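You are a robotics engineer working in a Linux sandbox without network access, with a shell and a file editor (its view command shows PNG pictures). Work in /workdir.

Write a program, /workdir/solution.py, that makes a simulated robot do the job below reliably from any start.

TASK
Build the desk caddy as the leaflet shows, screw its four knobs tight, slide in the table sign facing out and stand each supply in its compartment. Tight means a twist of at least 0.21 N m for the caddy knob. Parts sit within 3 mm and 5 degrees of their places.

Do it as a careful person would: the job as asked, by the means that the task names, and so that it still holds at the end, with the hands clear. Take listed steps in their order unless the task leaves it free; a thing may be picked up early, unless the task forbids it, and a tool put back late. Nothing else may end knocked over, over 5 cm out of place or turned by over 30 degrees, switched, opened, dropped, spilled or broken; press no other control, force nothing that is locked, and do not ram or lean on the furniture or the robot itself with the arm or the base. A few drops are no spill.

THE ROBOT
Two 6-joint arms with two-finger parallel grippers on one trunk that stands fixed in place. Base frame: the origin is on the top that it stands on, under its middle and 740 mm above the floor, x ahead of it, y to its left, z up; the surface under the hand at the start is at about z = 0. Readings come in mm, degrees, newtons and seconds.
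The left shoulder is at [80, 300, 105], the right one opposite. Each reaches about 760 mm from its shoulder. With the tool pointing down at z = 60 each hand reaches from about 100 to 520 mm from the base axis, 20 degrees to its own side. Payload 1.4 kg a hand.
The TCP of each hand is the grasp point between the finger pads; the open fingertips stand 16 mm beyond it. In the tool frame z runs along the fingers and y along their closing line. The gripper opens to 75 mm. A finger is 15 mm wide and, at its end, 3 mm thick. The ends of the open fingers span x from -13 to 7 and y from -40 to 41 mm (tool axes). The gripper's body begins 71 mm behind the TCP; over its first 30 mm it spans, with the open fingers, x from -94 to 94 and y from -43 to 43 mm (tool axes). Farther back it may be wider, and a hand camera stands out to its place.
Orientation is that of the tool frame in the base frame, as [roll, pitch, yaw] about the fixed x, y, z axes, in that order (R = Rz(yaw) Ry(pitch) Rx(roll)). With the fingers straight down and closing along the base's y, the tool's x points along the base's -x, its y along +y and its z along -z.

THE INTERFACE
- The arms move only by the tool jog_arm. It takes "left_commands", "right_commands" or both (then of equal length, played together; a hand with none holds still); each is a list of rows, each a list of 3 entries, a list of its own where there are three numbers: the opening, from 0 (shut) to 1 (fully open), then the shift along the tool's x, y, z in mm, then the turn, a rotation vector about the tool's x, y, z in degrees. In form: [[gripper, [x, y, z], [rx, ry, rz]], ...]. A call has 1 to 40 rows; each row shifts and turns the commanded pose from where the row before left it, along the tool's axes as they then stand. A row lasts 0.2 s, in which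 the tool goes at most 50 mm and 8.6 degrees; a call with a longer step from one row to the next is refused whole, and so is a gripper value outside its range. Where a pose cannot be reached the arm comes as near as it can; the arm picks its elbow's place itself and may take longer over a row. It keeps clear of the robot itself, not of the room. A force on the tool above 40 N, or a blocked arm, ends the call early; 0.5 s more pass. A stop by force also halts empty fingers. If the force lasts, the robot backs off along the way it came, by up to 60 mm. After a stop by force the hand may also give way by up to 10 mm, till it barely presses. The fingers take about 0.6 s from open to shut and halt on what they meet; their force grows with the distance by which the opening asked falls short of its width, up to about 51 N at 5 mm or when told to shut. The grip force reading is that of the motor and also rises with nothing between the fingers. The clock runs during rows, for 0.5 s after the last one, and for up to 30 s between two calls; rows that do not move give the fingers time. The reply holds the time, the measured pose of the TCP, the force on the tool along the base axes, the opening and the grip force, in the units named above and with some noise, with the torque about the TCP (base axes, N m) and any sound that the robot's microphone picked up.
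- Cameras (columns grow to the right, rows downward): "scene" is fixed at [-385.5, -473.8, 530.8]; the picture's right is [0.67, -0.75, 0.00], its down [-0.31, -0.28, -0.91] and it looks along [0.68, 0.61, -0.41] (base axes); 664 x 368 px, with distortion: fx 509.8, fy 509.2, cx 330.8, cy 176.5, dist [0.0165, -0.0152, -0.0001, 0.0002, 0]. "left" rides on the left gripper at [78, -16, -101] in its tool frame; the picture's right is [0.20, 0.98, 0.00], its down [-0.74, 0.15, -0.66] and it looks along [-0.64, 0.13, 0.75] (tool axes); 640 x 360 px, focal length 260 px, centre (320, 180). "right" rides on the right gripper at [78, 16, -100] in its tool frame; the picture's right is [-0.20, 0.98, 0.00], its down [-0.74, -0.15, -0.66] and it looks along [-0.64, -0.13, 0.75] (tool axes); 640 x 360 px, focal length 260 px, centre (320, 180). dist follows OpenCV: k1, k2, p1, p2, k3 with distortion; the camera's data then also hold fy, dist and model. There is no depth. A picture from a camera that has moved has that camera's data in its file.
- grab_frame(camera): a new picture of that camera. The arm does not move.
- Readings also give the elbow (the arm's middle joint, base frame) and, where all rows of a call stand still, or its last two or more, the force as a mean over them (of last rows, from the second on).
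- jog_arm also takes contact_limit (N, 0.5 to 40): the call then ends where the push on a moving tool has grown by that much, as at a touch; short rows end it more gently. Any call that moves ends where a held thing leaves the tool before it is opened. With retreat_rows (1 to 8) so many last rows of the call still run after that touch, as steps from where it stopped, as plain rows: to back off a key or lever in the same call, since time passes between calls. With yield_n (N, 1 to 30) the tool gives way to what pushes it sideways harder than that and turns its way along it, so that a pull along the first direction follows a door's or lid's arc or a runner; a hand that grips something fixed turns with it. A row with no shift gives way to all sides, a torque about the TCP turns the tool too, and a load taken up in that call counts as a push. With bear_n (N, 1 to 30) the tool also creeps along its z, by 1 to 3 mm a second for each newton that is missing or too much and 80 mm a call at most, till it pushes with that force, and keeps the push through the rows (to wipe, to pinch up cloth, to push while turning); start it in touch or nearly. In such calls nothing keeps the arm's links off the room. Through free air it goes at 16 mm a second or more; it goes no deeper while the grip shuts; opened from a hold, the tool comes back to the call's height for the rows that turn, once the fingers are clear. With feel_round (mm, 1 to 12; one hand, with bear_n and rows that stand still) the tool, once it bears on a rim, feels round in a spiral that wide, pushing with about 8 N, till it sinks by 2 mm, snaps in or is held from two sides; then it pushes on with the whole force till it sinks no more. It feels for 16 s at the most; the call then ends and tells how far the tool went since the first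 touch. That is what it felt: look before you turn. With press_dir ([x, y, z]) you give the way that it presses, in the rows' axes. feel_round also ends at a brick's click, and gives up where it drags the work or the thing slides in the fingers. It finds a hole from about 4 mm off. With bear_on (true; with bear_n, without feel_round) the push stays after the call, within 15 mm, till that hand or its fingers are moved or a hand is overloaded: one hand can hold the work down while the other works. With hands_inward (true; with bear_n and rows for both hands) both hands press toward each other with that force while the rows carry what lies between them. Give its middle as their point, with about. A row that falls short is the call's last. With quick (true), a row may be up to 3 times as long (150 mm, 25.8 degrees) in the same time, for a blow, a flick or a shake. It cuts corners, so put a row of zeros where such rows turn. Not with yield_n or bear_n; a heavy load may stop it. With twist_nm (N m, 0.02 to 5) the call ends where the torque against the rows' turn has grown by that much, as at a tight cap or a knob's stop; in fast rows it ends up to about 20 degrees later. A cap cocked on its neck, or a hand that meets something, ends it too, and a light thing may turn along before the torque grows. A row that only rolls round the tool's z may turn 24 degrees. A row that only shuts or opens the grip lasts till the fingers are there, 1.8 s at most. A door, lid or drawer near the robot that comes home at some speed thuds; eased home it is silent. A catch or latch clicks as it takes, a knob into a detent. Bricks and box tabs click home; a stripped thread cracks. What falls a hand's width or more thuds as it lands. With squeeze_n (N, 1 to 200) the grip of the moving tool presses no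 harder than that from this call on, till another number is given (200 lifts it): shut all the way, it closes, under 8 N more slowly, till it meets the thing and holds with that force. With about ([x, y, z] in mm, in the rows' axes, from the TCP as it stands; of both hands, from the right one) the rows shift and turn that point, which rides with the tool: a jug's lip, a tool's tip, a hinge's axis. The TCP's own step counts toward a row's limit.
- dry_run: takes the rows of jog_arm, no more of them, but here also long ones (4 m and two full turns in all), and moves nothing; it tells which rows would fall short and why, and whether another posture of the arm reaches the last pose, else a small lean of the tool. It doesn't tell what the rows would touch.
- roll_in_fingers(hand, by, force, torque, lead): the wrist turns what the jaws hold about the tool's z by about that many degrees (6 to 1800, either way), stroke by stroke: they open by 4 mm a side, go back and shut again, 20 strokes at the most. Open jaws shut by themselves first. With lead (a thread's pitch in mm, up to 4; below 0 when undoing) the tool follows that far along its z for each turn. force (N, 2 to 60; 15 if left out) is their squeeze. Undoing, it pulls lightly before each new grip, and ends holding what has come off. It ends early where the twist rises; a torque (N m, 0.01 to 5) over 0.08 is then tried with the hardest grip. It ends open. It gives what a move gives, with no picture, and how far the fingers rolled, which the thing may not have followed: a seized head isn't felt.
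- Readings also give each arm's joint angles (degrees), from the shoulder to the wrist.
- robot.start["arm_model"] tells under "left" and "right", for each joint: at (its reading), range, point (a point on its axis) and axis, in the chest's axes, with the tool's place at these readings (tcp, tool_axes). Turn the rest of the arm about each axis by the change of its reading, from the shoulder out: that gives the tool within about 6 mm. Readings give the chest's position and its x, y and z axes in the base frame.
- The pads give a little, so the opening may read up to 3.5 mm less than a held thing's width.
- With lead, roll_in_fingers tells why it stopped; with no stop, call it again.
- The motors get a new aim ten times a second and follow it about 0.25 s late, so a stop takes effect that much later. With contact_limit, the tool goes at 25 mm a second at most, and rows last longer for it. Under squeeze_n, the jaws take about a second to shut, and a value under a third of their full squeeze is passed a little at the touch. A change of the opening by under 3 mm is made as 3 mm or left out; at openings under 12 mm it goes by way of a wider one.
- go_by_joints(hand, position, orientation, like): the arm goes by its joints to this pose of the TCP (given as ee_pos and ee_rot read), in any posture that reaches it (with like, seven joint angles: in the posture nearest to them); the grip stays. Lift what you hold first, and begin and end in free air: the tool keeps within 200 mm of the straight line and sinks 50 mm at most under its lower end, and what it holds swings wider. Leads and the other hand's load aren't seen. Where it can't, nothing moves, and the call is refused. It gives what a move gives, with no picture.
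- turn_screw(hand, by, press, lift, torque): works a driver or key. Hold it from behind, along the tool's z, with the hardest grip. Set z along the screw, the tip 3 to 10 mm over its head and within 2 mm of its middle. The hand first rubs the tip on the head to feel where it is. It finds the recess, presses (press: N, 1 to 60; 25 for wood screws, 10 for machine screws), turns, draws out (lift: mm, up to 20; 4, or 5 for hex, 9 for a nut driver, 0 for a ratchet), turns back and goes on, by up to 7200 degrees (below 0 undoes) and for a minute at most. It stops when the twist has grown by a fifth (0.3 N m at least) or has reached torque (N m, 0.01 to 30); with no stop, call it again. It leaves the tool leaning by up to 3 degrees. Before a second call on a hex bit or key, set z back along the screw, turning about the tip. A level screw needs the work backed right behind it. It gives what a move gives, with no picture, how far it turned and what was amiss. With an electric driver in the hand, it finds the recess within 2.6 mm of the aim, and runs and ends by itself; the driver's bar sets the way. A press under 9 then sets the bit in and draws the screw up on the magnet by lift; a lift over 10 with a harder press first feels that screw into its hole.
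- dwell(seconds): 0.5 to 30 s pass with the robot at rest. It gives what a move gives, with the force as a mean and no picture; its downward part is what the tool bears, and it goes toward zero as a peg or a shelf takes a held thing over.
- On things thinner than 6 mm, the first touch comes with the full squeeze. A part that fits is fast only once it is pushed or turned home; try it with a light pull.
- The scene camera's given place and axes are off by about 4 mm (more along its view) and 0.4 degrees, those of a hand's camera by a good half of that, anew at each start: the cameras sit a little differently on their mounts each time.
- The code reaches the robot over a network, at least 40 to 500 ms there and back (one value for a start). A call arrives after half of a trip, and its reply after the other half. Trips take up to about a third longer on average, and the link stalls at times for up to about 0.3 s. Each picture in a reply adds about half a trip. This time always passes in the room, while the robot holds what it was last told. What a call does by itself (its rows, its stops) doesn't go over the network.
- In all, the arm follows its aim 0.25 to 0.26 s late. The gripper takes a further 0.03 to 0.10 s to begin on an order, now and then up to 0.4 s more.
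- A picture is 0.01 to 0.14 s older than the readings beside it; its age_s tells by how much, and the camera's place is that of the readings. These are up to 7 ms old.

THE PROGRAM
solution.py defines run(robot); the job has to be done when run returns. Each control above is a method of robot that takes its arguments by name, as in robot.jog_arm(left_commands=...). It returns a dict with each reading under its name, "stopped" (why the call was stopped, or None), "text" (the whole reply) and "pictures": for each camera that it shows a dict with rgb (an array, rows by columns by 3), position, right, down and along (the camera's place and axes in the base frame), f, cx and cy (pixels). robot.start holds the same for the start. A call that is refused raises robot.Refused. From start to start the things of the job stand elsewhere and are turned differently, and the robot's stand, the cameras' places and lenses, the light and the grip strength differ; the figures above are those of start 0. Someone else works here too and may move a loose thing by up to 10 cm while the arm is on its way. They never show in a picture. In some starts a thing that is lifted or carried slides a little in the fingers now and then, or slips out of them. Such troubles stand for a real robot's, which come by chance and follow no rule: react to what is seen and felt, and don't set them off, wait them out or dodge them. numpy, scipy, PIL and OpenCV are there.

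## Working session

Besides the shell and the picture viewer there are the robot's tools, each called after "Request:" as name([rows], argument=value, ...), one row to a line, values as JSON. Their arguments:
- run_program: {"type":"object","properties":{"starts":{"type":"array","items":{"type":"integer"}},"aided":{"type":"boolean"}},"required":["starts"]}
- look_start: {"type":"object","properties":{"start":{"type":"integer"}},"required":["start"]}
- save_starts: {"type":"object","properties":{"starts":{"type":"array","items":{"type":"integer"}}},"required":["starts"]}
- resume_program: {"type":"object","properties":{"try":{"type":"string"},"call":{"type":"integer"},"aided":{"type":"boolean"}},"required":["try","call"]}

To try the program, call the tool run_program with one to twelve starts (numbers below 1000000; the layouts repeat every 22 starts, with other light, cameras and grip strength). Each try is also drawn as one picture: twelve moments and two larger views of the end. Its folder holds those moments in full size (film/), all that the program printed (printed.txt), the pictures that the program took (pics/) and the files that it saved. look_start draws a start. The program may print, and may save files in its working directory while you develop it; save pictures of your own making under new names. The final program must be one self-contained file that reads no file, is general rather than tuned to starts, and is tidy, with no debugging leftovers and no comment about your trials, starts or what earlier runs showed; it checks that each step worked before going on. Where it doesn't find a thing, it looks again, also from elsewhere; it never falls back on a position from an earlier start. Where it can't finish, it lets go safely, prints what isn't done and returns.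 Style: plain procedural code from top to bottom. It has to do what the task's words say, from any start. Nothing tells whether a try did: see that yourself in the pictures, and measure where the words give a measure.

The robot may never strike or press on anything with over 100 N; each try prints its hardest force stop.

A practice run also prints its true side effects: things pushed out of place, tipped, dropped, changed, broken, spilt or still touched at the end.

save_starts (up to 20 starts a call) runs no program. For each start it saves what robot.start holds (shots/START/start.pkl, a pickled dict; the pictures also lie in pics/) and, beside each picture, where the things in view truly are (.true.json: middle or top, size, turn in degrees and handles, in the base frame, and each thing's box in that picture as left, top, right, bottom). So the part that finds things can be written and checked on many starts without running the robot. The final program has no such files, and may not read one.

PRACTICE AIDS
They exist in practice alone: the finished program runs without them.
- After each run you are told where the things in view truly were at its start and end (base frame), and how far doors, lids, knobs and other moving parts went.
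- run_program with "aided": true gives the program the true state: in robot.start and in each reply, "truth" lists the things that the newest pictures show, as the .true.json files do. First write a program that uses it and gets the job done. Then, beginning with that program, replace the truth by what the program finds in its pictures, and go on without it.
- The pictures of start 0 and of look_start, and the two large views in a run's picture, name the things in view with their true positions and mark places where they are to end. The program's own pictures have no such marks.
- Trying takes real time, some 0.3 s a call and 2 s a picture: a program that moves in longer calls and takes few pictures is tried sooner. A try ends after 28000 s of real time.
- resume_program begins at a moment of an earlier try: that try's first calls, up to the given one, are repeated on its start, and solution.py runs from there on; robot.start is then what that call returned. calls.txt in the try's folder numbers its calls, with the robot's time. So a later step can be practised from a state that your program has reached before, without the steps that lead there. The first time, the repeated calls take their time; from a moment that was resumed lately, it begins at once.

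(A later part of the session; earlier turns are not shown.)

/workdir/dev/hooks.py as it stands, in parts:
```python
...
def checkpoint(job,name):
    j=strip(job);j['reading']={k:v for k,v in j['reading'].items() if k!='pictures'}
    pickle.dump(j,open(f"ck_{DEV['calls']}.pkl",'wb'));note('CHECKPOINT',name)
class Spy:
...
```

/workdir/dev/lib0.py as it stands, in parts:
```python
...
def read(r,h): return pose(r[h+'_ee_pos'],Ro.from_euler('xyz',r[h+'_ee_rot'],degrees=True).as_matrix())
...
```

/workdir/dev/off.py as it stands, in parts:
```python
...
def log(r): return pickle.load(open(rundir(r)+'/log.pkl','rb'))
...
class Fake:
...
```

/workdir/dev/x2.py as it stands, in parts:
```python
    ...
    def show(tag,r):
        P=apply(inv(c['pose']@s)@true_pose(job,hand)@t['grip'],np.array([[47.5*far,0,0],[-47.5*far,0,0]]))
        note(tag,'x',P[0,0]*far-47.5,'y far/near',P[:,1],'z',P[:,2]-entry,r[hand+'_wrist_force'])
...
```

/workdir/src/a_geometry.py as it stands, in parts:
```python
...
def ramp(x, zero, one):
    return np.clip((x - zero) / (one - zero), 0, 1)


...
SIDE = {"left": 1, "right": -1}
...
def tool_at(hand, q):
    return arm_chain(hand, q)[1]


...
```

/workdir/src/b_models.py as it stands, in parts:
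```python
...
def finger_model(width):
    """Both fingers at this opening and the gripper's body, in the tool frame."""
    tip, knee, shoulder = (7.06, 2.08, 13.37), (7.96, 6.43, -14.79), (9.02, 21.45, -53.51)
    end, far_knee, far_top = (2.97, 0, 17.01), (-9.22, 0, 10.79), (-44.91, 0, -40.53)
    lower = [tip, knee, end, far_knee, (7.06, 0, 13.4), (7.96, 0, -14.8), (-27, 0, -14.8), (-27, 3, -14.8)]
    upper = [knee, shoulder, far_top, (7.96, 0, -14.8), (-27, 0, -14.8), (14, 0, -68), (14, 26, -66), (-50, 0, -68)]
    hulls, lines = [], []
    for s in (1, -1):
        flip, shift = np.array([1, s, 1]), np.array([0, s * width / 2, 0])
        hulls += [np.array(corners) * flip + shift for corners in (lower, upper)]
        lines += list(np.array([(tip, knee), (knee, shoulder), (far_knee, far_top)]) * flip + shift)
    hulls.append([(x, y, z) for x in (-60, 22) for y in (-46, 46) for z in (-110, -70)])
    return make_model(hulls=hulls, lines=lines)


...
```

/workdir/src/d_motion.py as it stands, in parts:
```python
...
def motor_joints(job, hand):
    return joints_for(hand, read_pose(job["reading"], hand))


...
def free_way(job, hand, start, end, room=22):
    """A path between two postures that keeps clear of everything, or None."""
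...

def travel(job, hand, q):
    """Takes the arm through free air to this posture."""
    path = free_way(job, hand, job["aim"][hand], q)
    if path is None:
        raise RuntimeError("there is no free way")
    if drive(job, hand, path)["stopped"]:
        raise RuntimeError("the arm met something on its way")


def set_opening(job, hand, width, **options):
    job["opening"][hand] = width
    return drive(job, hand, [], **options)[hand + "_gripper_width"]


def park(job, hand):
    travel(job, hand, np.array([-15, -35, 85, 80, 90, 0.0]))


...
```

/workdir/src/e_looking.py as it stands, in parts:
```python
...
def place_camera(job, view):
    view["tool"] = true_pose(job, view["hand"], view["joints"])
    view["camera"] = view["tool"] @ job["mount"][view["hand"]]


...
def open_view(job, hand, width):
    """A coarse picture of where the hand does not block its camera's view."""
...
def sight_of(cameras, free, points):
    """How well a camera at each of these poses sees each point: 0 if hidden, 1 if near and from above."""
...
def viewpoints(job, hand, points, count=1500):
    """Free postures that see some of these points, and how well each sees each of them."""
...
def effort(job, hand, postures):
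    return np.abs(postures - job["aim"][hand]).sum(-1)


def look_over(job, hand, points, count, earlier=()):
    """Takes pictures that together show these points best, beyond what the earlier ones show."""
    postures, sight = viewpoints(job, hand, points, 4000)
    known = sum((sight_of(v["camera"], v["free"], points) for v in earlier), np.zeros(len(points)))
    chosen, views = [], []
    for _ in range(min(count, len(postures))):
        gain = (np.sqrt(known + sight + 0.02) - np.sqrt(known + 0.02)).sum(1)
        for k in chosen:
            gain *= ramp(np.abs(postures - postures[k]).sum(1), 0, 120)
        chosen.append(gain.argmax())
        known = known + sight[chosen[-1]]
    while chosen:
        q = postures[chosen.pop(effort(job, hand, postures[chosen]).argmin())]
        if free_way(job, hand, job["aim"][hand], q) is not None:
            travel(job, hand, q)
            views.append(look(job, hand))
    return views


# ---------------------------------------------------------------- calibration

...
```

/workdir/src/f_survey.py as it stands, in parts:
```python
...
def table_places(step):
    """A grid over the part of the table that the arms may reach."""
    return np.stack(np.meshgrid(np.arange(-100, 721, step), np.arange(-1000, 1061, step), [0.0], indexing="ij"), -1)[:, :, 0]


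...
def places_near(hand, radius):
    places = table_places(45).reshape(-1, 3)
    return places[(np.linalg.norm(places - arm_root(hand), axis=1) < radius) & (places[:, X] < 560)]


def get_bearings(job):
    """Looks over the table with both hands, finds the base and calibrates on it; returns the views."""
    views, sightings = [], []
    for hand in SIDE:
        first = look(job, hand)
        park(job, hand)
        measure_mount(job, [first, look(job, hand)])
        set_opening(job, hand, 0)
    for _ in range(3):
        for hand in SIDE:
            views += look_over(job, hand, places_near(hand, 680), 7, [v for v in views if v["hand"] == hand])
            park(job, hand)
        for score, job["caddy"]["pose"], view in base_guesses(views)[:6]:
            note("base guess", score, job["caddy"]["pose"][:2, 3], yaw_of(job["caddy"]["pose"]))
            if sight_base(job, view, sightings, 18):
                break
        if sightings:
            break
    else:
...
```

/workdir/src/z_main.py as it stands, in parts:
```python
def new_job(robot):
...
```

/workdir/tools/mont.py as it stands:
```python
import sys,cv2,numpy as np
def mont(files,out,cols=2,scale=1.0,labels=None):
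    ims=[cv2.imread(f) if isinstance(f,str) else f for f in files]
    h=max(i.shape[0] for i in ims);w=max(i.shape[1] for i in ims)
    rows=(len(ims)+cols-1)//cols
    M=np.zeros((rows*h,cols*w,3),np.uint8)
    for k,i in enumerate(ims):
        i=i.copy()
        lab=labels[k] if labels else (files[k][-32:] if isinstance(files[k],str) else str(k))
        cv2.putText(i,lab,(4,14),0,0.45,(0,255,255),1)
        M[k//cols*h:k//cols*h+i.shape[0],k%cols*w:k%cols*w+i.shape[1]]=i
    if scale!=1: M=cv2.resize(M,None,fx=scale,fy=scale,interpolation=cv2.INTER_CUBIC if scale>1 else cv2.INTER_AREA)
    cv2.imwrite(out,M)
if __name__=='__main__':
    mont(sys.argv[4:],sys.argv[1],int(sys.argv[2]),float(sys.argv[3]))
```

```bash
cd /workdir; cat dev/hooks.py dev/stub0.py dev/off.py dev/x3.py dev/x5.py dev/x6.py dev/x7.py; cat tools/build.py tools/pr.sh tools/show.py
```

```text
# ---- dev hooks
import pickle,time,base64,zlib,traceback
np.set_printoptions(precision=2,suppress=True,linewidth=190)
LOG=[];DEV=dict(calls=0,t0=time.time(),t=0,ck=[])
def note(*a):
    print(f"[{DEV['calls']} {DEV['t']:.0f}s]",*[round(float(x),2) if isinstance(x,(float,np.floating)) else x for x in a])
def strip(job): return {k:v for k,v in job.items() if k not in('robot','views')}
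def checkpoint(job,name):
    j=strip(job);j['reading']={k:v for k,v in j['reading'].items() if k!='pictures'}
    pickle.dump(j,open(f"ck_{DEV['calls']}.pkl",'wb'));note('CHECKPOINT',name)
class Spy:
    Refused=None
    def __init__(s,robot): s.r=robot;s.start=robot.start;s.Refused=robot.Refused
    def __getattr__(s,n):
        f=getattr(s.r,n)
        def g(**k):
            DEV['calls']+=1;r=f(**k);DEV['t']=r.get('t',DEV['t'])
            if r.get('truth') is not None: DEV['truth']=r['truth']
            if r.get('stopped'): note('STOPPED',n,r['stopped'][:150])
            LOG.append(('call',DEV['calls'],n,k,{a:b for a,b in r.items() if a!='pictures'}))
            return r
        return g
_look=look
def look(job,hand):
    v=_look(job,hand)
    LOG.append(('view',DEV['calls'],dict(png=cv2.imencode('.png',v['rgb'].astype(np.uint8))[1],f=v['focal'],c=v['centre'],hand=hand,joints=v['joints'],width=job['reading'][hand+'_gripper_width'],tool=v['tool'],camera=v['camera'],
        things=[{k:(x.copy() if isinstance(x,np.ndarray) else x) for k,x in t.items() if k!='model'} for t in job['things']])))
    return v
_drive=drive
def drive(job,hand,path,rest=1,**o):
    a=job['aim'][hand].copy();q0=motor_joints(job,hand);r=_drive(job,hand,path,rest,**o)
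    LOG.append(('drive',DEV['calls'],hand,a,np.array(path),q0,motor_joints(job,hand),o,r['stopped']));return r
def truth(name): return [(t['centre'],t.get('yaw'),t.get('tilt')) for t in DEV.get('truth',[]) if name in t['name']]
def finish():
    pickle.dump(LOG,open('log.pkl','wb'));note('real time',time.time()-DEV['t0'])
def restore(robot):
    job=pickle.loads(zlib.decompress(base64.b64decode(STATE)));job['robot']=Spy(robot);job['views']=[];DEV['calls']=STATE_CALL;return job
def stub(job):
    def add(name,model,x,y,z,yaw): job['things'].append(dict(name=name,model=model,pose=upright(x+5,y,z,yaw),height=z,state='loose'))
    job['caddy']['height']=0
    for i,(x,y,a) in enumerate([(234,522,33),(325,504,103),(297,580,-103),(320,632,33)]): add(f'post{i}',POST,x,y,0,a)
    for n,c,x in (('red',RED,206),('blue',BLUE,248),('yellow',YELLOW,292),('green',GREEN,336)): add(n,WALL[c],x,405,5,-90)
    add('lower',LOWER,255,45,5,-90);add('upper',UPPER,295,45,5,-90);add('sign',SIGN,190,45,5,-90)
    for i,(x,y) in enumerate([(404,351),(400,182),(140,-47),(373,-66)]): add(f'knob{i}',KNOB,x,y,0,0)
    add('crayons',CRAYONS,364,60,0,0);add('bottle',BOTTLE,73,125,0,0);add('stick',STICK,125,-156,0,0);add('pencils',PENCILS,219,-61,0,0)
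    for t in list(job['things']):
        if t['height']==5: w=30 if t['name']=='sign' else 60;add('rack',make_model([(-w,w,-20,20,0,18,BROWN)]),t['pose'][0,3]-5,t['pose'][1,3],0,-90)
    job['far edge'][:]=450;job['far edge'][150+49:]=620;job['side edges']=(-800,1000)
def T_(job,n): return next(t for t in job['things'] if t['name']==n)
def relink(job):
    for t in job['things']:
        if t['name'].startswith('post'): t['model']=POST
def best_grasp(job,hand,thing,grasps,seats,height):
    out=[]
    for g in grasps:
        for s in seats:
            P=np.array([thing['pose']@g,thing['pose']@g@pose([0,0,-70]),job['caddy']['pose']@s@g,job['caddy']['pose']@raised(s,height+15)@g])
            q=joints_to_reach(job,hand,P);r=joint_room(q).min()
            if r>2:
                c=clearance(job,hand,q,45,ignore=[thing,job['caddy']]).min();out.append((min(r,15)+min(c,10),r,c,g,s))
    b=max(out,key=lambda o:o[0]);note("grasp",np.array(b[:3]),yaw_of(b[4]));return b[3:]
POST_SEATS=[upright(x,y,POCKET_FLOOR,90*k) for k,(x,y) in enumerate(CORNERS)]
def rel(job,hand,seat):
    t=job['held'][hand];return offset(job['caddy']['pose']@seat,true_pose(job,hand)@t['grip'])
WALL_SEATS={n:upright(0,0,0,90*k)@upright(0,-54,10) for k,n in enumerate(('red','yellow','green','blue'))}
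def put(job,hand,t,s,entry,tol=.6,err=(0,0,0),feel=3):
    travel(job,hand,joints_to_reach(job,hand,job['caddy']['pose']@raised(s,entry+20)@inv(t['grip'])))
    line_up(job,hand,s@upright(err[0],err[1],0,err[2]),entry+4,tol);checkpoint(job,'hover')
    h=rel(job,hand,s)[2]
    r=carry_on(job,hand,[0,0,entry-8-h],mm=3);note('down',rel(job,hand,s),r[hand+'_wrist_force'])
    if rel(job,hand,s)[2]>entry-3:
        raise RuntimeError('not in')
    while rel(job,hand,s)[2]>8:
        h=rel(job,hand,s)[2];r=carry_on(job,hand,[0,0,-min(25,h-2)],mm=5);note(rel(job,hand,s),r[hand+'_wrist_force'])
        if rel(job,hand,s)[2]>h-3: raise RuntimeError('stuck')
    r=carry_on(job,hand,[0,0,-rel(job,hand,s)[2]-5],mm=3);note('end',rel(job,hand,s),r[hand+'_wrist_force'])
    set_opening(job,hand,job['reading'][hand+'_gripper_width']+16,rest=3);job['held'][hand]=None;build_in(job,t,s)
    carry_on(job,hand,[0,0,60],mm=20);locate(job,look(job,hand),job['caddy']);note(truth('base'),truth(t['name'].rstrip('0123')))
    checkpoint(job,'placed')
def turn(job,hand,angle):
    c=job['caddy'];out=[]
    for t in job['things']:
        if t['state']!='built': continue
        gs=[grasp_at([0,0,58],y) for y in (0,90,180,270)] if t['name'].startswith('post') else [grasp_at([0,0,62],y) for y in (0,180)]
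        for g in gs:
            if t['name'].startswith('post') and any(u['state']=='built' and not u['name'].startswith('post') for u in job['things']): continue
            P=np.array([c['pose']@upright(0,0,0,a)@t['seat']@g for a in np.linspace(0,angle,12)]);P=np.vstack([P,raised(P[[0,-1]],50)])
            q=joints_to_reach(job,hand,P);r=joint_room(q).min()
            if r>2: cl=clearance(job,hand,q,45,ignore=[c]).min();out.append((min(r,15)+min(cl,15),r,cl,t['seat']@g))
    b=max(out,key=lambda o:o[0]);note('turn',np.array(b[:3]));g=b[3];job['opening'][hand]=45
    travel(job,hand,joints_to_reach(job,hand,raised(c['pose']@g,50)));lags=[]
    for k in range(2): approach(job,hand,raised(c['pose']@g,25),lags,[0,0,10]);locate(job,look(job,hand),c)
    carry_on(job,hand,[0,0,-25]);note('w',set_opening(job,hand,0,rest=4))
    A=true_pose(job,hand,job['aim'][hand]);n=int(abs(angle)/4)+1
    r=drive(job,hand,joints_to_reach(job,hand,np.array([c['pose']@upright(0,0,0,a)@inv(c['pose'])@A for a in np.linspace(0,angle,n+1)[1:]])));note(r[hand+'_wrist_force'])
    set_opening(job,hand,45,rest=3);carry_on(job,hand,[0,0,50],mm=20);c['pose']=c['pose']@upright(0,0,0,angle);locate(job,look(job,hand),c,15);note(truth('base'))
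def wig(job,hand,seat,steps,mm=2.5,rest=1):
    """steps: (dx,dy,dz,dyaw) in the seat's axes, about the seat's origin"""
    F=job['caddy']['pose']@seat;T=true_pose(job,hand,job['aim'][hand]);path=[]
    for dx,dy,dz,a in steps:
        N=F@upright(dx,dy,dz,a)@inv(F)@T;path.append(straight_path(job,hand,T,N,mm,1));T=N
    return drive(job,hand,np.vstack(path),rest=rest)
def plate_grasps(z,xs=(0,),tilts=(0,15,30),centre=False):
    return [upright(x,0)@upright(0,0,0,y)@grasp_at([(0.4*t-8)*centre,0,z],0,t) for x in xs for y in (0,180) for t in tilts]
def options(job,hand,thing,grasps,seats,height,cpose,width=28):
    out=[]
    for g in grasps:
        for s in seats:
            P=np.array([thing['pose']@g,thing['pose']@g@pose([0,0,-70]),cpose@s@g,cpose@raised(s,height+20)@g])
            q=joints_to_reach(job,hand,P);r=joint_room(q).min()
            if r>4:
                c=clearance(job,hand,q,width,ignore=[thing,job['caddy']]+[t for t in job['things'] if t['name']=='rack']).min()
                if c>0: out.append((min(r,15)+min(c,10)-.2*np.degrees(np.arccos(-g[2,2])),r,c,g,s))
    return sorted(out,key=lambda o:-o[0])
def do(job,hand,name,grasps,seats,entry,end=0,tol=.8,width=28,squeeze=200):
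    t=T_(job,name);c=job['caddy']
    for a in sorted(range(-120,121,15),key=abs):
        o=options(job,hand,t,grasps,seats,entry,c['pose']@upright(0,0,0,a),width)
        if o and o[0][1]>10: break
    if a: turn(job,hand,a)
    o=options(job,hand,t,grasps,seats,entry,c['pose'],width)[0];note('PLAN',name,a,np.array(o[:3]),yaw_of(o[4]),np.degrees(np.arccos(-o[3][2,2])))
    assert pick(job,hand,t,o[3],width,squeeze);checkpoint(job,'picked '+name)
    assert insert(job,hand,o[4],entry,end,tol)
    return t,o[4]
def done(job,hand,t,s,name):
    let_go(job,hand);build_in(job,t,s);locate(job,look(job,hand),job['caddy']);note(truth('base'),truth(name));checkpoint(job,'placed '+name)
def plate_grasps(z,xs=(0,),tilts=(0,15,30),centre=False,y=0):
    return [upright(x,y)@upright(0,0,0,yaw)@grasp_at([(0.35*t-9)*centre,0,z],0,t) for x in xs for yaw in (0,180) for t in tilts]
import glob,sys,pickle
sys.path.insert(0,'/workdir/tools')
from mont import mont
for f in sorted(glob.glob('/workdir/src/*.py')): exec(compile(open(f).read(),f,'exec'))
np.set_printoptions(precision=2,suppress=True,linewidth=190)
def note(*a): print(*[round(float(x),2) if isinstance(x,(float,np.floating)) else x for x in a])
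def checkpoint(*a): pass
def rundir(r): return sorted(glob.glob(f'/workdir/runs/{r}*'))[0]
def log(r): return pickle.load(open(rundir(r)+'/log.pkl','rb'))
def ck(r,c): return pickle.load(open(rundir(r)+f'/ck_{c}.pkl','rb'))
def toview(d):
    v=make_view(dict(rgb=cv2.imdecode(d['png'],1),f=d['f'],cx=d['c'][0]+.5,cy=d['c'][1]+.5),d['camera']);v.update(hand=d['hand'],joints=d['joints'],tool=d['tool'],fingers=finger_model(d['width']),things=d['things'],width=d['width']);v['free']=open_view(dict(mount={d['hand']:inv(d['tool'])@d['camera']},held={d['hand']:None}),d['hand'],d['width']);return v
def views(r,calls=None): return {l[1]:toview(l[2]) for l in log(r) if l[0]=='view' and (calls is None or l[1] in calls)}
def draw(view,bodies=(),s=2,crop=None,gamma=.8):
    im=cv2.resize(np.clip(255*(view['rgb']/255)**gamma,0,255).astype(np.uint8)[...,::-1],None,fx=s,fy=s,interpolation=cv2.INTER_CUBIC)
    for n,b in enumerate(bodies):
        E=visible_edges(view,[b]+[c for c in bodies if c is not b]) if len(b['model']['points']) else None
        for p,N in zip((project(view,apply(b['pose'],E['points']))+.5)*s-.5,E['normals']):
            t=np.array([N[1],-N[0]])*s*.4;cv2.line(im,tuple(np.round((p-t)*8).astype(int)),tuple(np.round((p+t)*8).astype(int)),(255,0,255),1,cv2.LINE_AA,3)
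    im=im[::-1,::-1].copy()
    if crop: x,y,a,b=crop;im=im[max(0,int((y-b)*s)):int((y+b)*s),max(0,int((x-a)*s)):int((x+a)*s)].copy()
    return im
def classes(view):
    pal=np.array([[120,160,120],[120,190,230],[30,70,140],[0,0,255],[0,255,255],[0,255,0],[255,0,0],[200,200,0],[255,255,255],[0,140,255],[255,0,160],[60,60,60],[0,0,0]],float)
    M=view['like'];return (pal[M.argmax(0)]*M.max(0)[...,None]).astype(np.uint8)[::-1,::-1].copy()
class Fake:
    def __init__(s,n): s.start=pickle.load(open(f'/workdir/shots/{n}/start.pkl','rb'))
def pfit(builder,p0,cases,rounds=4,prior=2.0,leeway=(3,3,3,2,2,2)):
    """cases: [view,pose,other bodies]; fits the builder's parameters and every pose"""
    from scipy.spatial import cKDTree
    p=np.array(p0,float);n=len(p)
    for it in range(rounds):
        M=builder(*p);P=[builder(*(p+.1*e)) for e in np.eye(n)];H=np.eye(n)/prior**2;g=(np.array(p0)-p)/prior**2;res=[]
        for c in cases:
            v=c[0];b=dict(model=M,pose=c[1]);B=[b]+c[2];fit(v,B,leeway,stages=ROUGH_TO_FINE[(0 if it==0 else 3):]);c[1]=b['pose']
            E=visible_edges(v,B);px=project(v,apply(b['pose'],E['points']));sh,cl=match_by_contrast(v,px,E,2.5 if it<rounds-2 else 1.5)
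            w=cl/(1+(sh/.7)**2);J=[]
            def allpts(m):
                eye=apply(inv(b['pose']),v['camera'][:3,3]);pts=[m['points']];ds=[m['directions']]
                for x,y,r,z0,z1,_ in m['cylinders']:
                    dx,dy=eye[:2]-(x,y)
                    if np.hypot(dx,dy)>1.2*r and z1-z0>=2:
                        hs=spaced(z0,z1,m['step'])[:,None]*[0,0,1]
                        for a in np.arctan2(dy,dx)+np.arccos(r/np.hypot(dx,dy))*np.array([1,-1]): pts.append([x+r*np.cos(a),y+r*np.sin(a),0]+hs);ds.append(np.tile([0,0,1.],(len(hs),1)))
                return np.vstack(pts),np.vstack(ds)
            A,D=allpts(M);d0=D[cKDTree(A).query(E['points'])[1]]
            for m in P:
                A2,D2=allpts(m);k=cKDTree(np.c_[A2,10*D2]).query(np.c_[E['points'],10*d0])[1];dl=A2[k]-E['points'];dl-=(dl*(d0+D2[k])/2).sum(1)[:,None]*(d0+D2[k])/2;dl[np.linalg.norm(dl,axis=1)>.3]=0
                J.append(((project(v,apply(b['pose'],E['points']+dl))-px)*E['normals']).sum(1)/.1)
            for e in np.eye(6): J.append(((project(v,apply(nudge(b['pose'],.01*e),E['points']))-px)*E['normals']).sum(1)/.01)
            J=np.array(J).T;A_=J.T@(J*w[:,None])*4;A_[n:,n:]+=np.diag(1/np.square(leeway));b_=J.T@(w*sh)*4
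            K=A_[:n,n:]@np.linalg.inv(A_[n:,n:]);H+=A_[:n,:n]-K@A_[n:,:n];g+=b_[:n]-K@b_[n:];res.append(np.sqrt((w*sh**2).sum()/w.sum()))
        p=p+np.linalg.solve(H,g);print(p,'sd',np.sqrt(np.diag(np.linalg.inv(H))),'rms',np.mean(res).round(2))
    return p
def th(v,n): return next(t for t in v['things'] if t['name']==n)
def fing(v): return dict(model=v['fingers'],pose=v['tool'])
def main(robot):
    job=restore(robot);relink(job);hand='left'
    t,s=do(job,hand,'red',plate_grasps(50,centre=True,y=2.3),[WALL_SEATS['red']],62.6);done(job,hand,t,s,'red')
    t,s=do(job,hand,'lower',plate_grasps(44),[upright(0,0,10,y) for y in (0,180)],62);done(job,hand,t,s,'lower')
    t,s=do(job,hand,'upper',plate_grasps(48,(-25,25),centre=True),[upright(0,0,10,y) for y in (90,270)],62);done(job,hand,t,s,'upper')
def kn(): return [(t['centre'],t['yaw'],t['tilt']) for t in DEV.get('truth',[]) if 'knob' in t['name'] and t['centre'][2]>30]
def main(robot):
    job=restore(robot);relink(job);hand='left';c=job['caddy'];t=T_(job,'knob0');DEV['calls']=353
    L=pickle.loads(zlib.decompress(base64.b64decode(AIM)));job['aim'][hand]=L;job['reading']=robot.start;job['opening'][hand]=42;job['held'][hand]=None
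    v=look(job,hand);note(locate(job,v,c,15),kn(),truth('base'))
    s=upright(54,54,72.6,yaw_of(inv(c['pose'])@true_pose(job,hand)@inv(pose([0,0,0],DOWN))));F=c['pose']@s;A=F@pose([0,0,19.5],DOWN)
    mid=-job['aim'][hand][5];note(mid)
    def swing(a,b,A,deg=7.5,**o):
        n=int(abs(b-a)/deg)+1
        return drive(job,hand,joints_to_reach(job,hand,np.array([F@upright(0,0,0,x)@inv(F)@A for x in np.linspace(a,b,n+1)[1:]])),**o)
    move_straight(job,hand,A);hi=mid+100;swing(0,hi,A,18,quick=True);note('w',set_opening(job,hand,0,rest=4,squeeze_n=200))
    z0=true_pose(job,hand)[2,3];r=carry_on(job,hand,[0,0,-16],mm=4);note('press',true_pose(job,hand)[2,3]-z0,r[hand+'_wrist_force'],r[hand+'_moment']);A=raised(A,-16)
    now=hi
    for k in range(26):
        r=swing(now,now-7,A,4);now-=7
        note(k,round(yaw_of(inv(F)@true_pose(job,hand)@pose(R=DOWN))-now,1),r[hand+'_moment'],r[hand+'_wrist_force'],r[hand+'_gripper_width'],[x for x in r if 'sound' in x.lower() or 'heard' in x.lower()])
        if k%3==2: look(job,hand);note(kn(),truth('base'))
        if r['stopped']: break
    note(r['text'])
def main(robot):
    job=restore(robot);relink(job);hand='left';c=job['caddy']
    for n,m in dict(sign=SIGN,crayons=CRAYONS,stick=STICK,pencils=PENCILS,bottle=BOTTLE).items(): T_(job,n)['model']=m
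    SEARCH.extend(SEARCH)
    t,s=do(job,hand,'red',plate_grasps(50,centre=True,y=2.3),[WALL_SEATS['red']],62.6);done(job,hand,t,s,'red')
    G=[pose([0,0,41],spin(Z,y)@spin(Y,-t)@DOWN)@pose([-2,0,-17]) for y in (0,180) for t in (-15,0,15,30)]
    try:
        t,s=do(job,hand,'sign',G,[upright(0,-58.6,21)],51,13,width=22);done(job,hand,t,s,'sign')
    except Exception:
        traceback.print_exc(file=__import__('sys').stdout);return
    for n,z,w,x,y in (('crayons',86,41,-1,-1),('bottle',82,38,1,1),('pencils',92,35,-1,1),('stick',92,30,1,-1)):
        G=[grasp_at([0,0,z],y_,t) for y_ in range(0,360,15) for t in (0,15,30,45)]
        t=T_(job,n);o=options(job,hand,t,G,[upright(25*x,25*y,10,a) for a in range(0,360,30)],62,c['pose'],w+20)[0];note('PLAN',n,np.array(o[:3]),np.degrees(np.arccos(-o[3][2,2])))
        assert pick(job,hand,t,o[3],w+20,15);assert insert(job,hand,o[4],62,0,1.5);done(job,hand,t,o[4],n[:5])
def main(robot):
    job=restore(robot);relink(job);hand='left';t=job['held'][hand];t['model']=WALL[RED];s=WALL_SEATS['red'];c=job['caddy'];rng=np.random.default_rng(1);entry=62.6
    far=-np.sign(t['grip'][0,0])
    travel(job,hand,joints_to_reach(job,hand,c['pose']@raised(s,entry+20)@inv(t['grip'])))
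    def place(A,x,y,z,tilt,yaw): return s@pose([A*(47.5+x),y,entry+z],spin(Z,yaw)@spin(Y,A*tilt))@pose([-A*47.5,0,0])
    def go(A,keys,err,lag):
        """keys: (x,y,z,tilt,yaw,rows)"""
        P=[]
        for a,b in zip(keys,keys[1:]):
            for v in np.linspace(a[:5],b[:5],b[5]+1)[1:]: P.append(c['pose']@place(A,*(v+err))@inv(t['grip']))
        r=drive(job,hand,joints_to_reach(job,hand,np.array(P))+lag)
        Q=apply(inv(c['pose']@s)@true_pose(job,hand)@t['grip'],np.array([[47.5*A,0,0],[-47.5*A,0,0]]))
        note('   x',Q[0,0]*A-47.5,'y',Q[:,1],'z',Q[:,2]-entry,r[hand+'_wrist_force']);return Q[:,2]-entry
    errs=[(0,0,0),(1.3,1.2,.6),(-1.3,-1.2,.6),(1.3,-1.2,-.6),(-1.3,1.2,-.6)]
    for trial in range(15):
        kind=trial%3;ex,ey,ea=errs[trial//3];A=far if kind==1 else -far;err=np.array([ex*A,ey,0,0,ea]);lags=[]
        k0=(0,0,3,0,0,0) if kind==0 else (-2,0,3,5,0,0)
        for k in range(2):
            approach(job,hand,c['pose']@place(A,*(np.array(k0[:5])+err))@inv(t['grip']),lags,[0,0,10])
            if k==0: v=look(job,hand);locate(job,v,c);locate_in_hand(job,v,t)
        lag=np.mean([l for l,_ in lags],0);note('TRIAL',kind,errs[trial//3])
        if kind==0:
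            n=36;sp=[(r*np.cos(a),r*np.sin(a),-5,0,1.2*np.sin(a*1.37)*r/3,1) for r,a in zip(np.linspace(1.5,4,n),np.linspace(0,8*np.pi,n))]
            k1=(0,0,-5,0,0,2);go(A,[k0,k1],err,lag);k2=(0,0,-5,0,0,1);go(A,[k1]+sp+[k2],err,lag);z=go(A,[k2,(0,0,-9,0,0,1)],err,lag)
        else:
            k1=(-2,0,-5,5,0,2);go(A,[k0,k1],err,lag)
            k2=(-2,0,-5,5,0,4);go(A,[k1,(-2,4,-5,5,0,4),(-2,-4,-5,5,0,8),k2],err,lag)
            k3=(1.5,0,-7,0,0,4);go(A,[k2,(2,0,-7,5,0,2),k3],err,lag)
            k4=(1,0,-7,0,0,4);go(A,[k3,(1.5,0,-7,0,3,4),(1.5,0,-7,0,-3,8),k4],err,lag)
            z=go(A,[k4,(0,0,-9,0,0,1)],err,lag)
        note('RESULT',kind,'IN' if z.mean()<-5 else 'no',truth('red'));carry_on(job,hand,[0,0,25])
import sys,glob,zlib,base64
# build.py [dev/exp.py [RUNDIR CALL]]  -> solution.py ; without arguments the clean final file
src=''.join(open(f).read() for f in sorted(glob.glob('/workdir/src/*.py')))
if len(sys.argv)>1:
    src+='\n'+open('/workdir/dev/hooks.py').read()
    if len(sys.argv)>2:
        d=glob.glob(f'/workdir/runs/{sys.argv[2]}*')[0]
        src+=f"\nSTATE_CALL={sys.argv[3]}\nSTATE='{base64.b64encode(zlib.compress(open(f'{d}/ck_{sys.argv[3]}.pkl','rb').read())).decode()}'\n"
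    else: src+='\nSTATE=None\n'
    src+=open(sys.argv[1]).read()
    src+='''
def run(robot):
    try: main(robot)
    except Exception: traceback.print_exc(file=__import__('sys').stdout)
    finally: finish()
'''
else:
    import re
    src=re.sub(r'(?m)^ *(note|checkpoint)\(.*\n','',src).rstrip()+'\n'
compile(src,'solution.py','exec');open('/workdir/solution.py','w').write(src);print(len(src.splitlines()),'lines')
#!/bin/bash
# pr.sh RUN [grep -v pattern] : short print-out
grep -v -E "${2:-^$}" /workdir/runs/$(printf %03d $((10#$1)))_*/printed.txt | sed -E 's/(miss \[[^]]*\]) \[.*/\1/; s/  +/ /g; s/\[ /[/g; s/ \]/]/g' | cut -c1-170
import sys,cv2,glob,os,numpy as np
sys.path.insert(0,'/workdir/tools')
from mont import mont
# show.py out run cols scale idx...   idx = order of the program's own pictures (hand pictures are turned upright)
out,run,cols,scale=sys.argv[1],sys.argv[2],int(sys.argv[3]),float(sys.argv[4])
if os.path.exists(f'/workdir/v/{out}.png'): os.remove(f'/workdir/v/{out}.png')
d=sorted(glob.glob(f'/workdir/runs/{int(run):03d}_*'))[0] if run.isdigit() else run
fs=sorted([f for f in glob.glob(f'{d}/pics/*.png') if '/000_' not in f],key=lambda f:int(f.split('/')[-1].split('_')[0]))
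ims=[];labs=[]
for k in sys.argv[5:]:
    f=fs[int(k)]
    im=cv2.imread(f)
    if 'scene' not in f: im=im[::-1,::-1].copy()
    ims.append(im);labs.append(k+' '+f.split('/')[-1])
mont(ims,f'/workdir/v/{out}.png',cols,scale,labs)
```

View /workdir/start0/pics/000_scene.png

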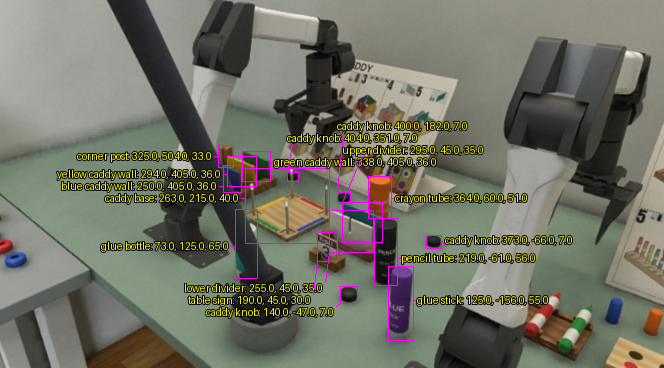

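```bash
cd /workdir && python3 - <<'E'
import re
s=open('src/b_models.py').read()
s=s.replace("for x in (-60, 22) for y in (-46, 46) for z in (-110, -70)","for x in (-60, 12) for y in (-36, 36) for z in (-110, -70)")
open('src/b_models.py','w').write(s)
s=open('src/e_looking.py').read()
a=s.index("def look_over");b=s.index("# ---------------------------------------------------------------- calibration")
s=s[:a]+'''def look_over(job, hand, points, count, earlier=()):
    """Takes pictures that together show these points best, beyond what the earlier ones show."""
    postures, sight = viewpoints(job, hand, points, 4000)
    known = sum((sight_of(v["camera"], v["free"], points) for v in earlier), np.zeros(len(points)))
    wanted, views = np.ones(len(postures)), []
    for _ in range(4 * count * (len(postures) > 0)):
        gain = wanted * (np.log(known + sight + 0.1) - np.log(known + 0.1)).sum(1)
        best = np.argmax(gain / (600 + effort(job, hand, postures)))
        wanted *= ramp(np.abs(postures - postures[best]).sum(1), 0, 90)
        if travel_if_free(job, hand, postures[best]):
            views.append(look(job, hand))
            known = known + sight[best]
        if len(views) == count:
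            break
    return views


'''+s[b:]
s=s.replace('''        if free_way(job, hand, job["aim"][hand], q) is not None:
            travel(job, hand, q)
            views.append''','''        if travel_if_free(job, hand, q):
            views.append''')
open('src/e_looking.py','w').write(s)
s=open('src/d_motion.py').read()
a=s.index("def travel(");b=s.index("def set_opening")
s=s[:a]+'''def travel_if_free(job, hand, q):
    """Takes the arm through free air to this posture; tells whether there was a way."""
    path = free_way(job, hand, job["aim"][hand], q)
    if path is not None and drive(job, hand, path)["stopped"]:
        raise RuntimeError("the arm met something on its way")
    return path is not None


def travel(job, hand, q):
    if not travel_if_free(job, hand, q):
        raise RuntimeError("there is no free way")


'''+s[b:]
open('src/d_motion.py','w').write(s)
E
cat > dev/t1.py <<'E'
exec(open('/workdir/dev/off.py').read())
import time
def drive(job,hand,path,rest=1,**o):
    global ROWS
    ROWS+=len(path)+4
    if len(path):
        job['aim'][hand]=path[-1];T=tool_at(hand,path[-1]);job['reading']=dict(job['reading'],**{hand+'_ee_pos':T[:3,3],hand+'_ee_rot':Rotation.from_matrix(T[:3,:3]).as_euler('xyz',degrees=True)})
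    job['reading'][hand+'_gripper_width']=job['opening'][hand];job['reading']['stopped']=None
    return job['reading']
def look(job,hand):
    v=dict(hand=hand,joints=motor_joints(job,hand),free=open_view(job,hand,job['opening'][hand]));place_camera(job,v);return v
ROWS=0
job=new_job(Fake(0));job['reading']=dict(job['reading']);V=[]
for h in SIDE: park(job,h);set_opening(job,h,0)
for h in SIDE:
    t=time.time();W=look_over(job,h,places_near(h,680),8);park(job,h);V+=W;print(h,len(W),time.time()-t,ROWS)
    for v in W: print(v['joints'].round(),v['camera'][:3,3].round(),v['camera'][:3,2])
P=table_places(10);S=np.array([sight_of(v['camera'],v['free'],P.reshape(-1,3)) for v in V])
a=np.clip(S.sum(0),0,1).reshape(P.shape[:2])[::-1,::-1];b=np.clip((S>.1).sum(0)/4,0,1).reshape(P.shape[:2])[::-1,::-1]
cv2.imwrite('/workdir/v/a.png',cv2.resize((np.vstack([a,b])*255).astype(np.uint8),None,fx=4,fy=4,interpolation=0))
E
python3 dev/t1.py
```

```text
left 8 0.4839620590209961 188
[ 45. -43. 118.  81.  99.  45.] [ 38. 200. 249.] [ 0.89  0.05 -0.46]
[ 81. -30. 108.  79.  90. 108.] [-16.  68. 338.] [ 0.57  0.09 -0.82]
[-42. -39. 124.  71.  97. 107.] [279. 357. 275.] [-0.44  0.49 -0.75]
[114. -42. 122.  72.  92.  83.] [-108.  221.  275.] [ 0.5  -0.54 -0.68]
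[-15. -43. 105.  73. 113.  88.] [241. 259. 345.] [-0.01  0.92 -0.39]
[ -2. -44. 129.  79.  53.  99.] [184. 170. 333.] [ 0.05  0.04 -1.  ]
[-95. -33. 128.  76.  55.  82.] [185. 447. 307.] [-0.12  0.09 -0.99]
[-86. -32. 116.  74.  88.  29.] [139. 369. 249.] [-0.35  0.77 -0.53]
right 8 0.40268778800964355 383
[-40. -14. 100.  77.  54. 105.] [ 343. -369.  395.] [-0.02 -0.03 -1.  ]
[ 60.  -6. 104.  77.  62.  87.] [ 67.  -4. 319.] [ 0.18 -0.12 -0.98]
[-17. -10.  93.  77. 107.  68.] [ 316. -281.  281.] [ 0.03 -0.89 -0.45]
[ 59. -34. 115.  77.  86. -15.] [  91. -270.  244.] [ 0.38  0.8  -0.46]
[-58. -42. 116.  82.  95. -26.] [  28. -334.  255.] [ 0.55 -0.71 -0.44]
[-77. -57. 137.  63. 117. -90.] [ -61. -393.  280.] [ 0.38 -0.61 -0.69]
[ 86. -44. 131.  80. 120. -83.] [ 200. -247.  291.] [-0.13  0.44 -0.89]
[107. -32. 121.  71.  85. 100.] [-117. -143.  285.] [ 0.5   0.21 -0.84]
```

View /workdir/v/a.png

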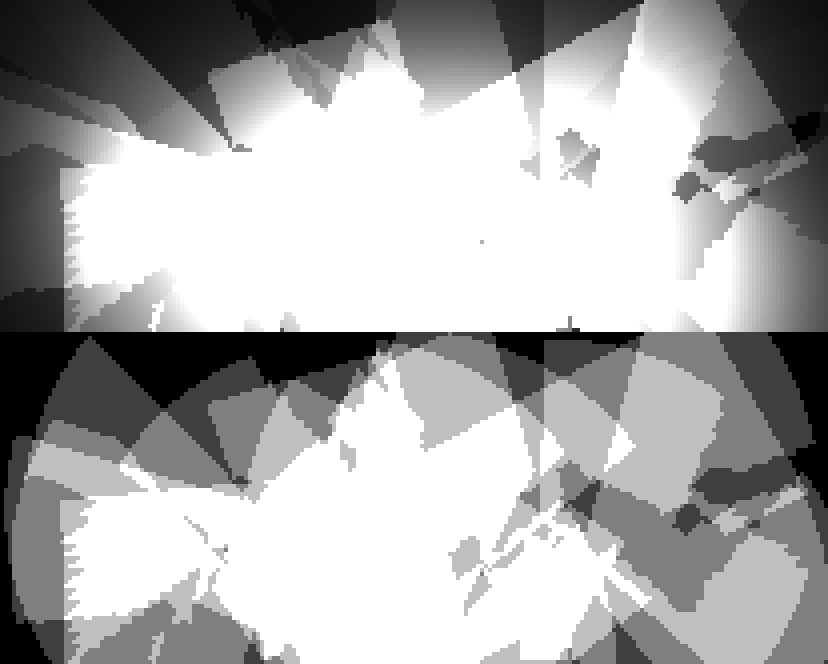

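```bash
cd /workdir && sed -i 's/places_near(hand, 680), 7,/places_near(hand, 680), 8,/' src/f_survey.py && cat > dev/x8.py <<'E'
def main(robot):
    job=new_job(Spy(robot))
    try: get_bearings(job)
    finally:
        print(job['hands'],job['error'],job['caddy'].get('pose',np.eye(4))[:2,3]);checkpoint(job,'end')
E
python3 tools/build.py dev/x8.py && sed -i 's/^def note(\*a):$/def note(*a):/' dev/hooks.py
```

```text
1158 lines
```

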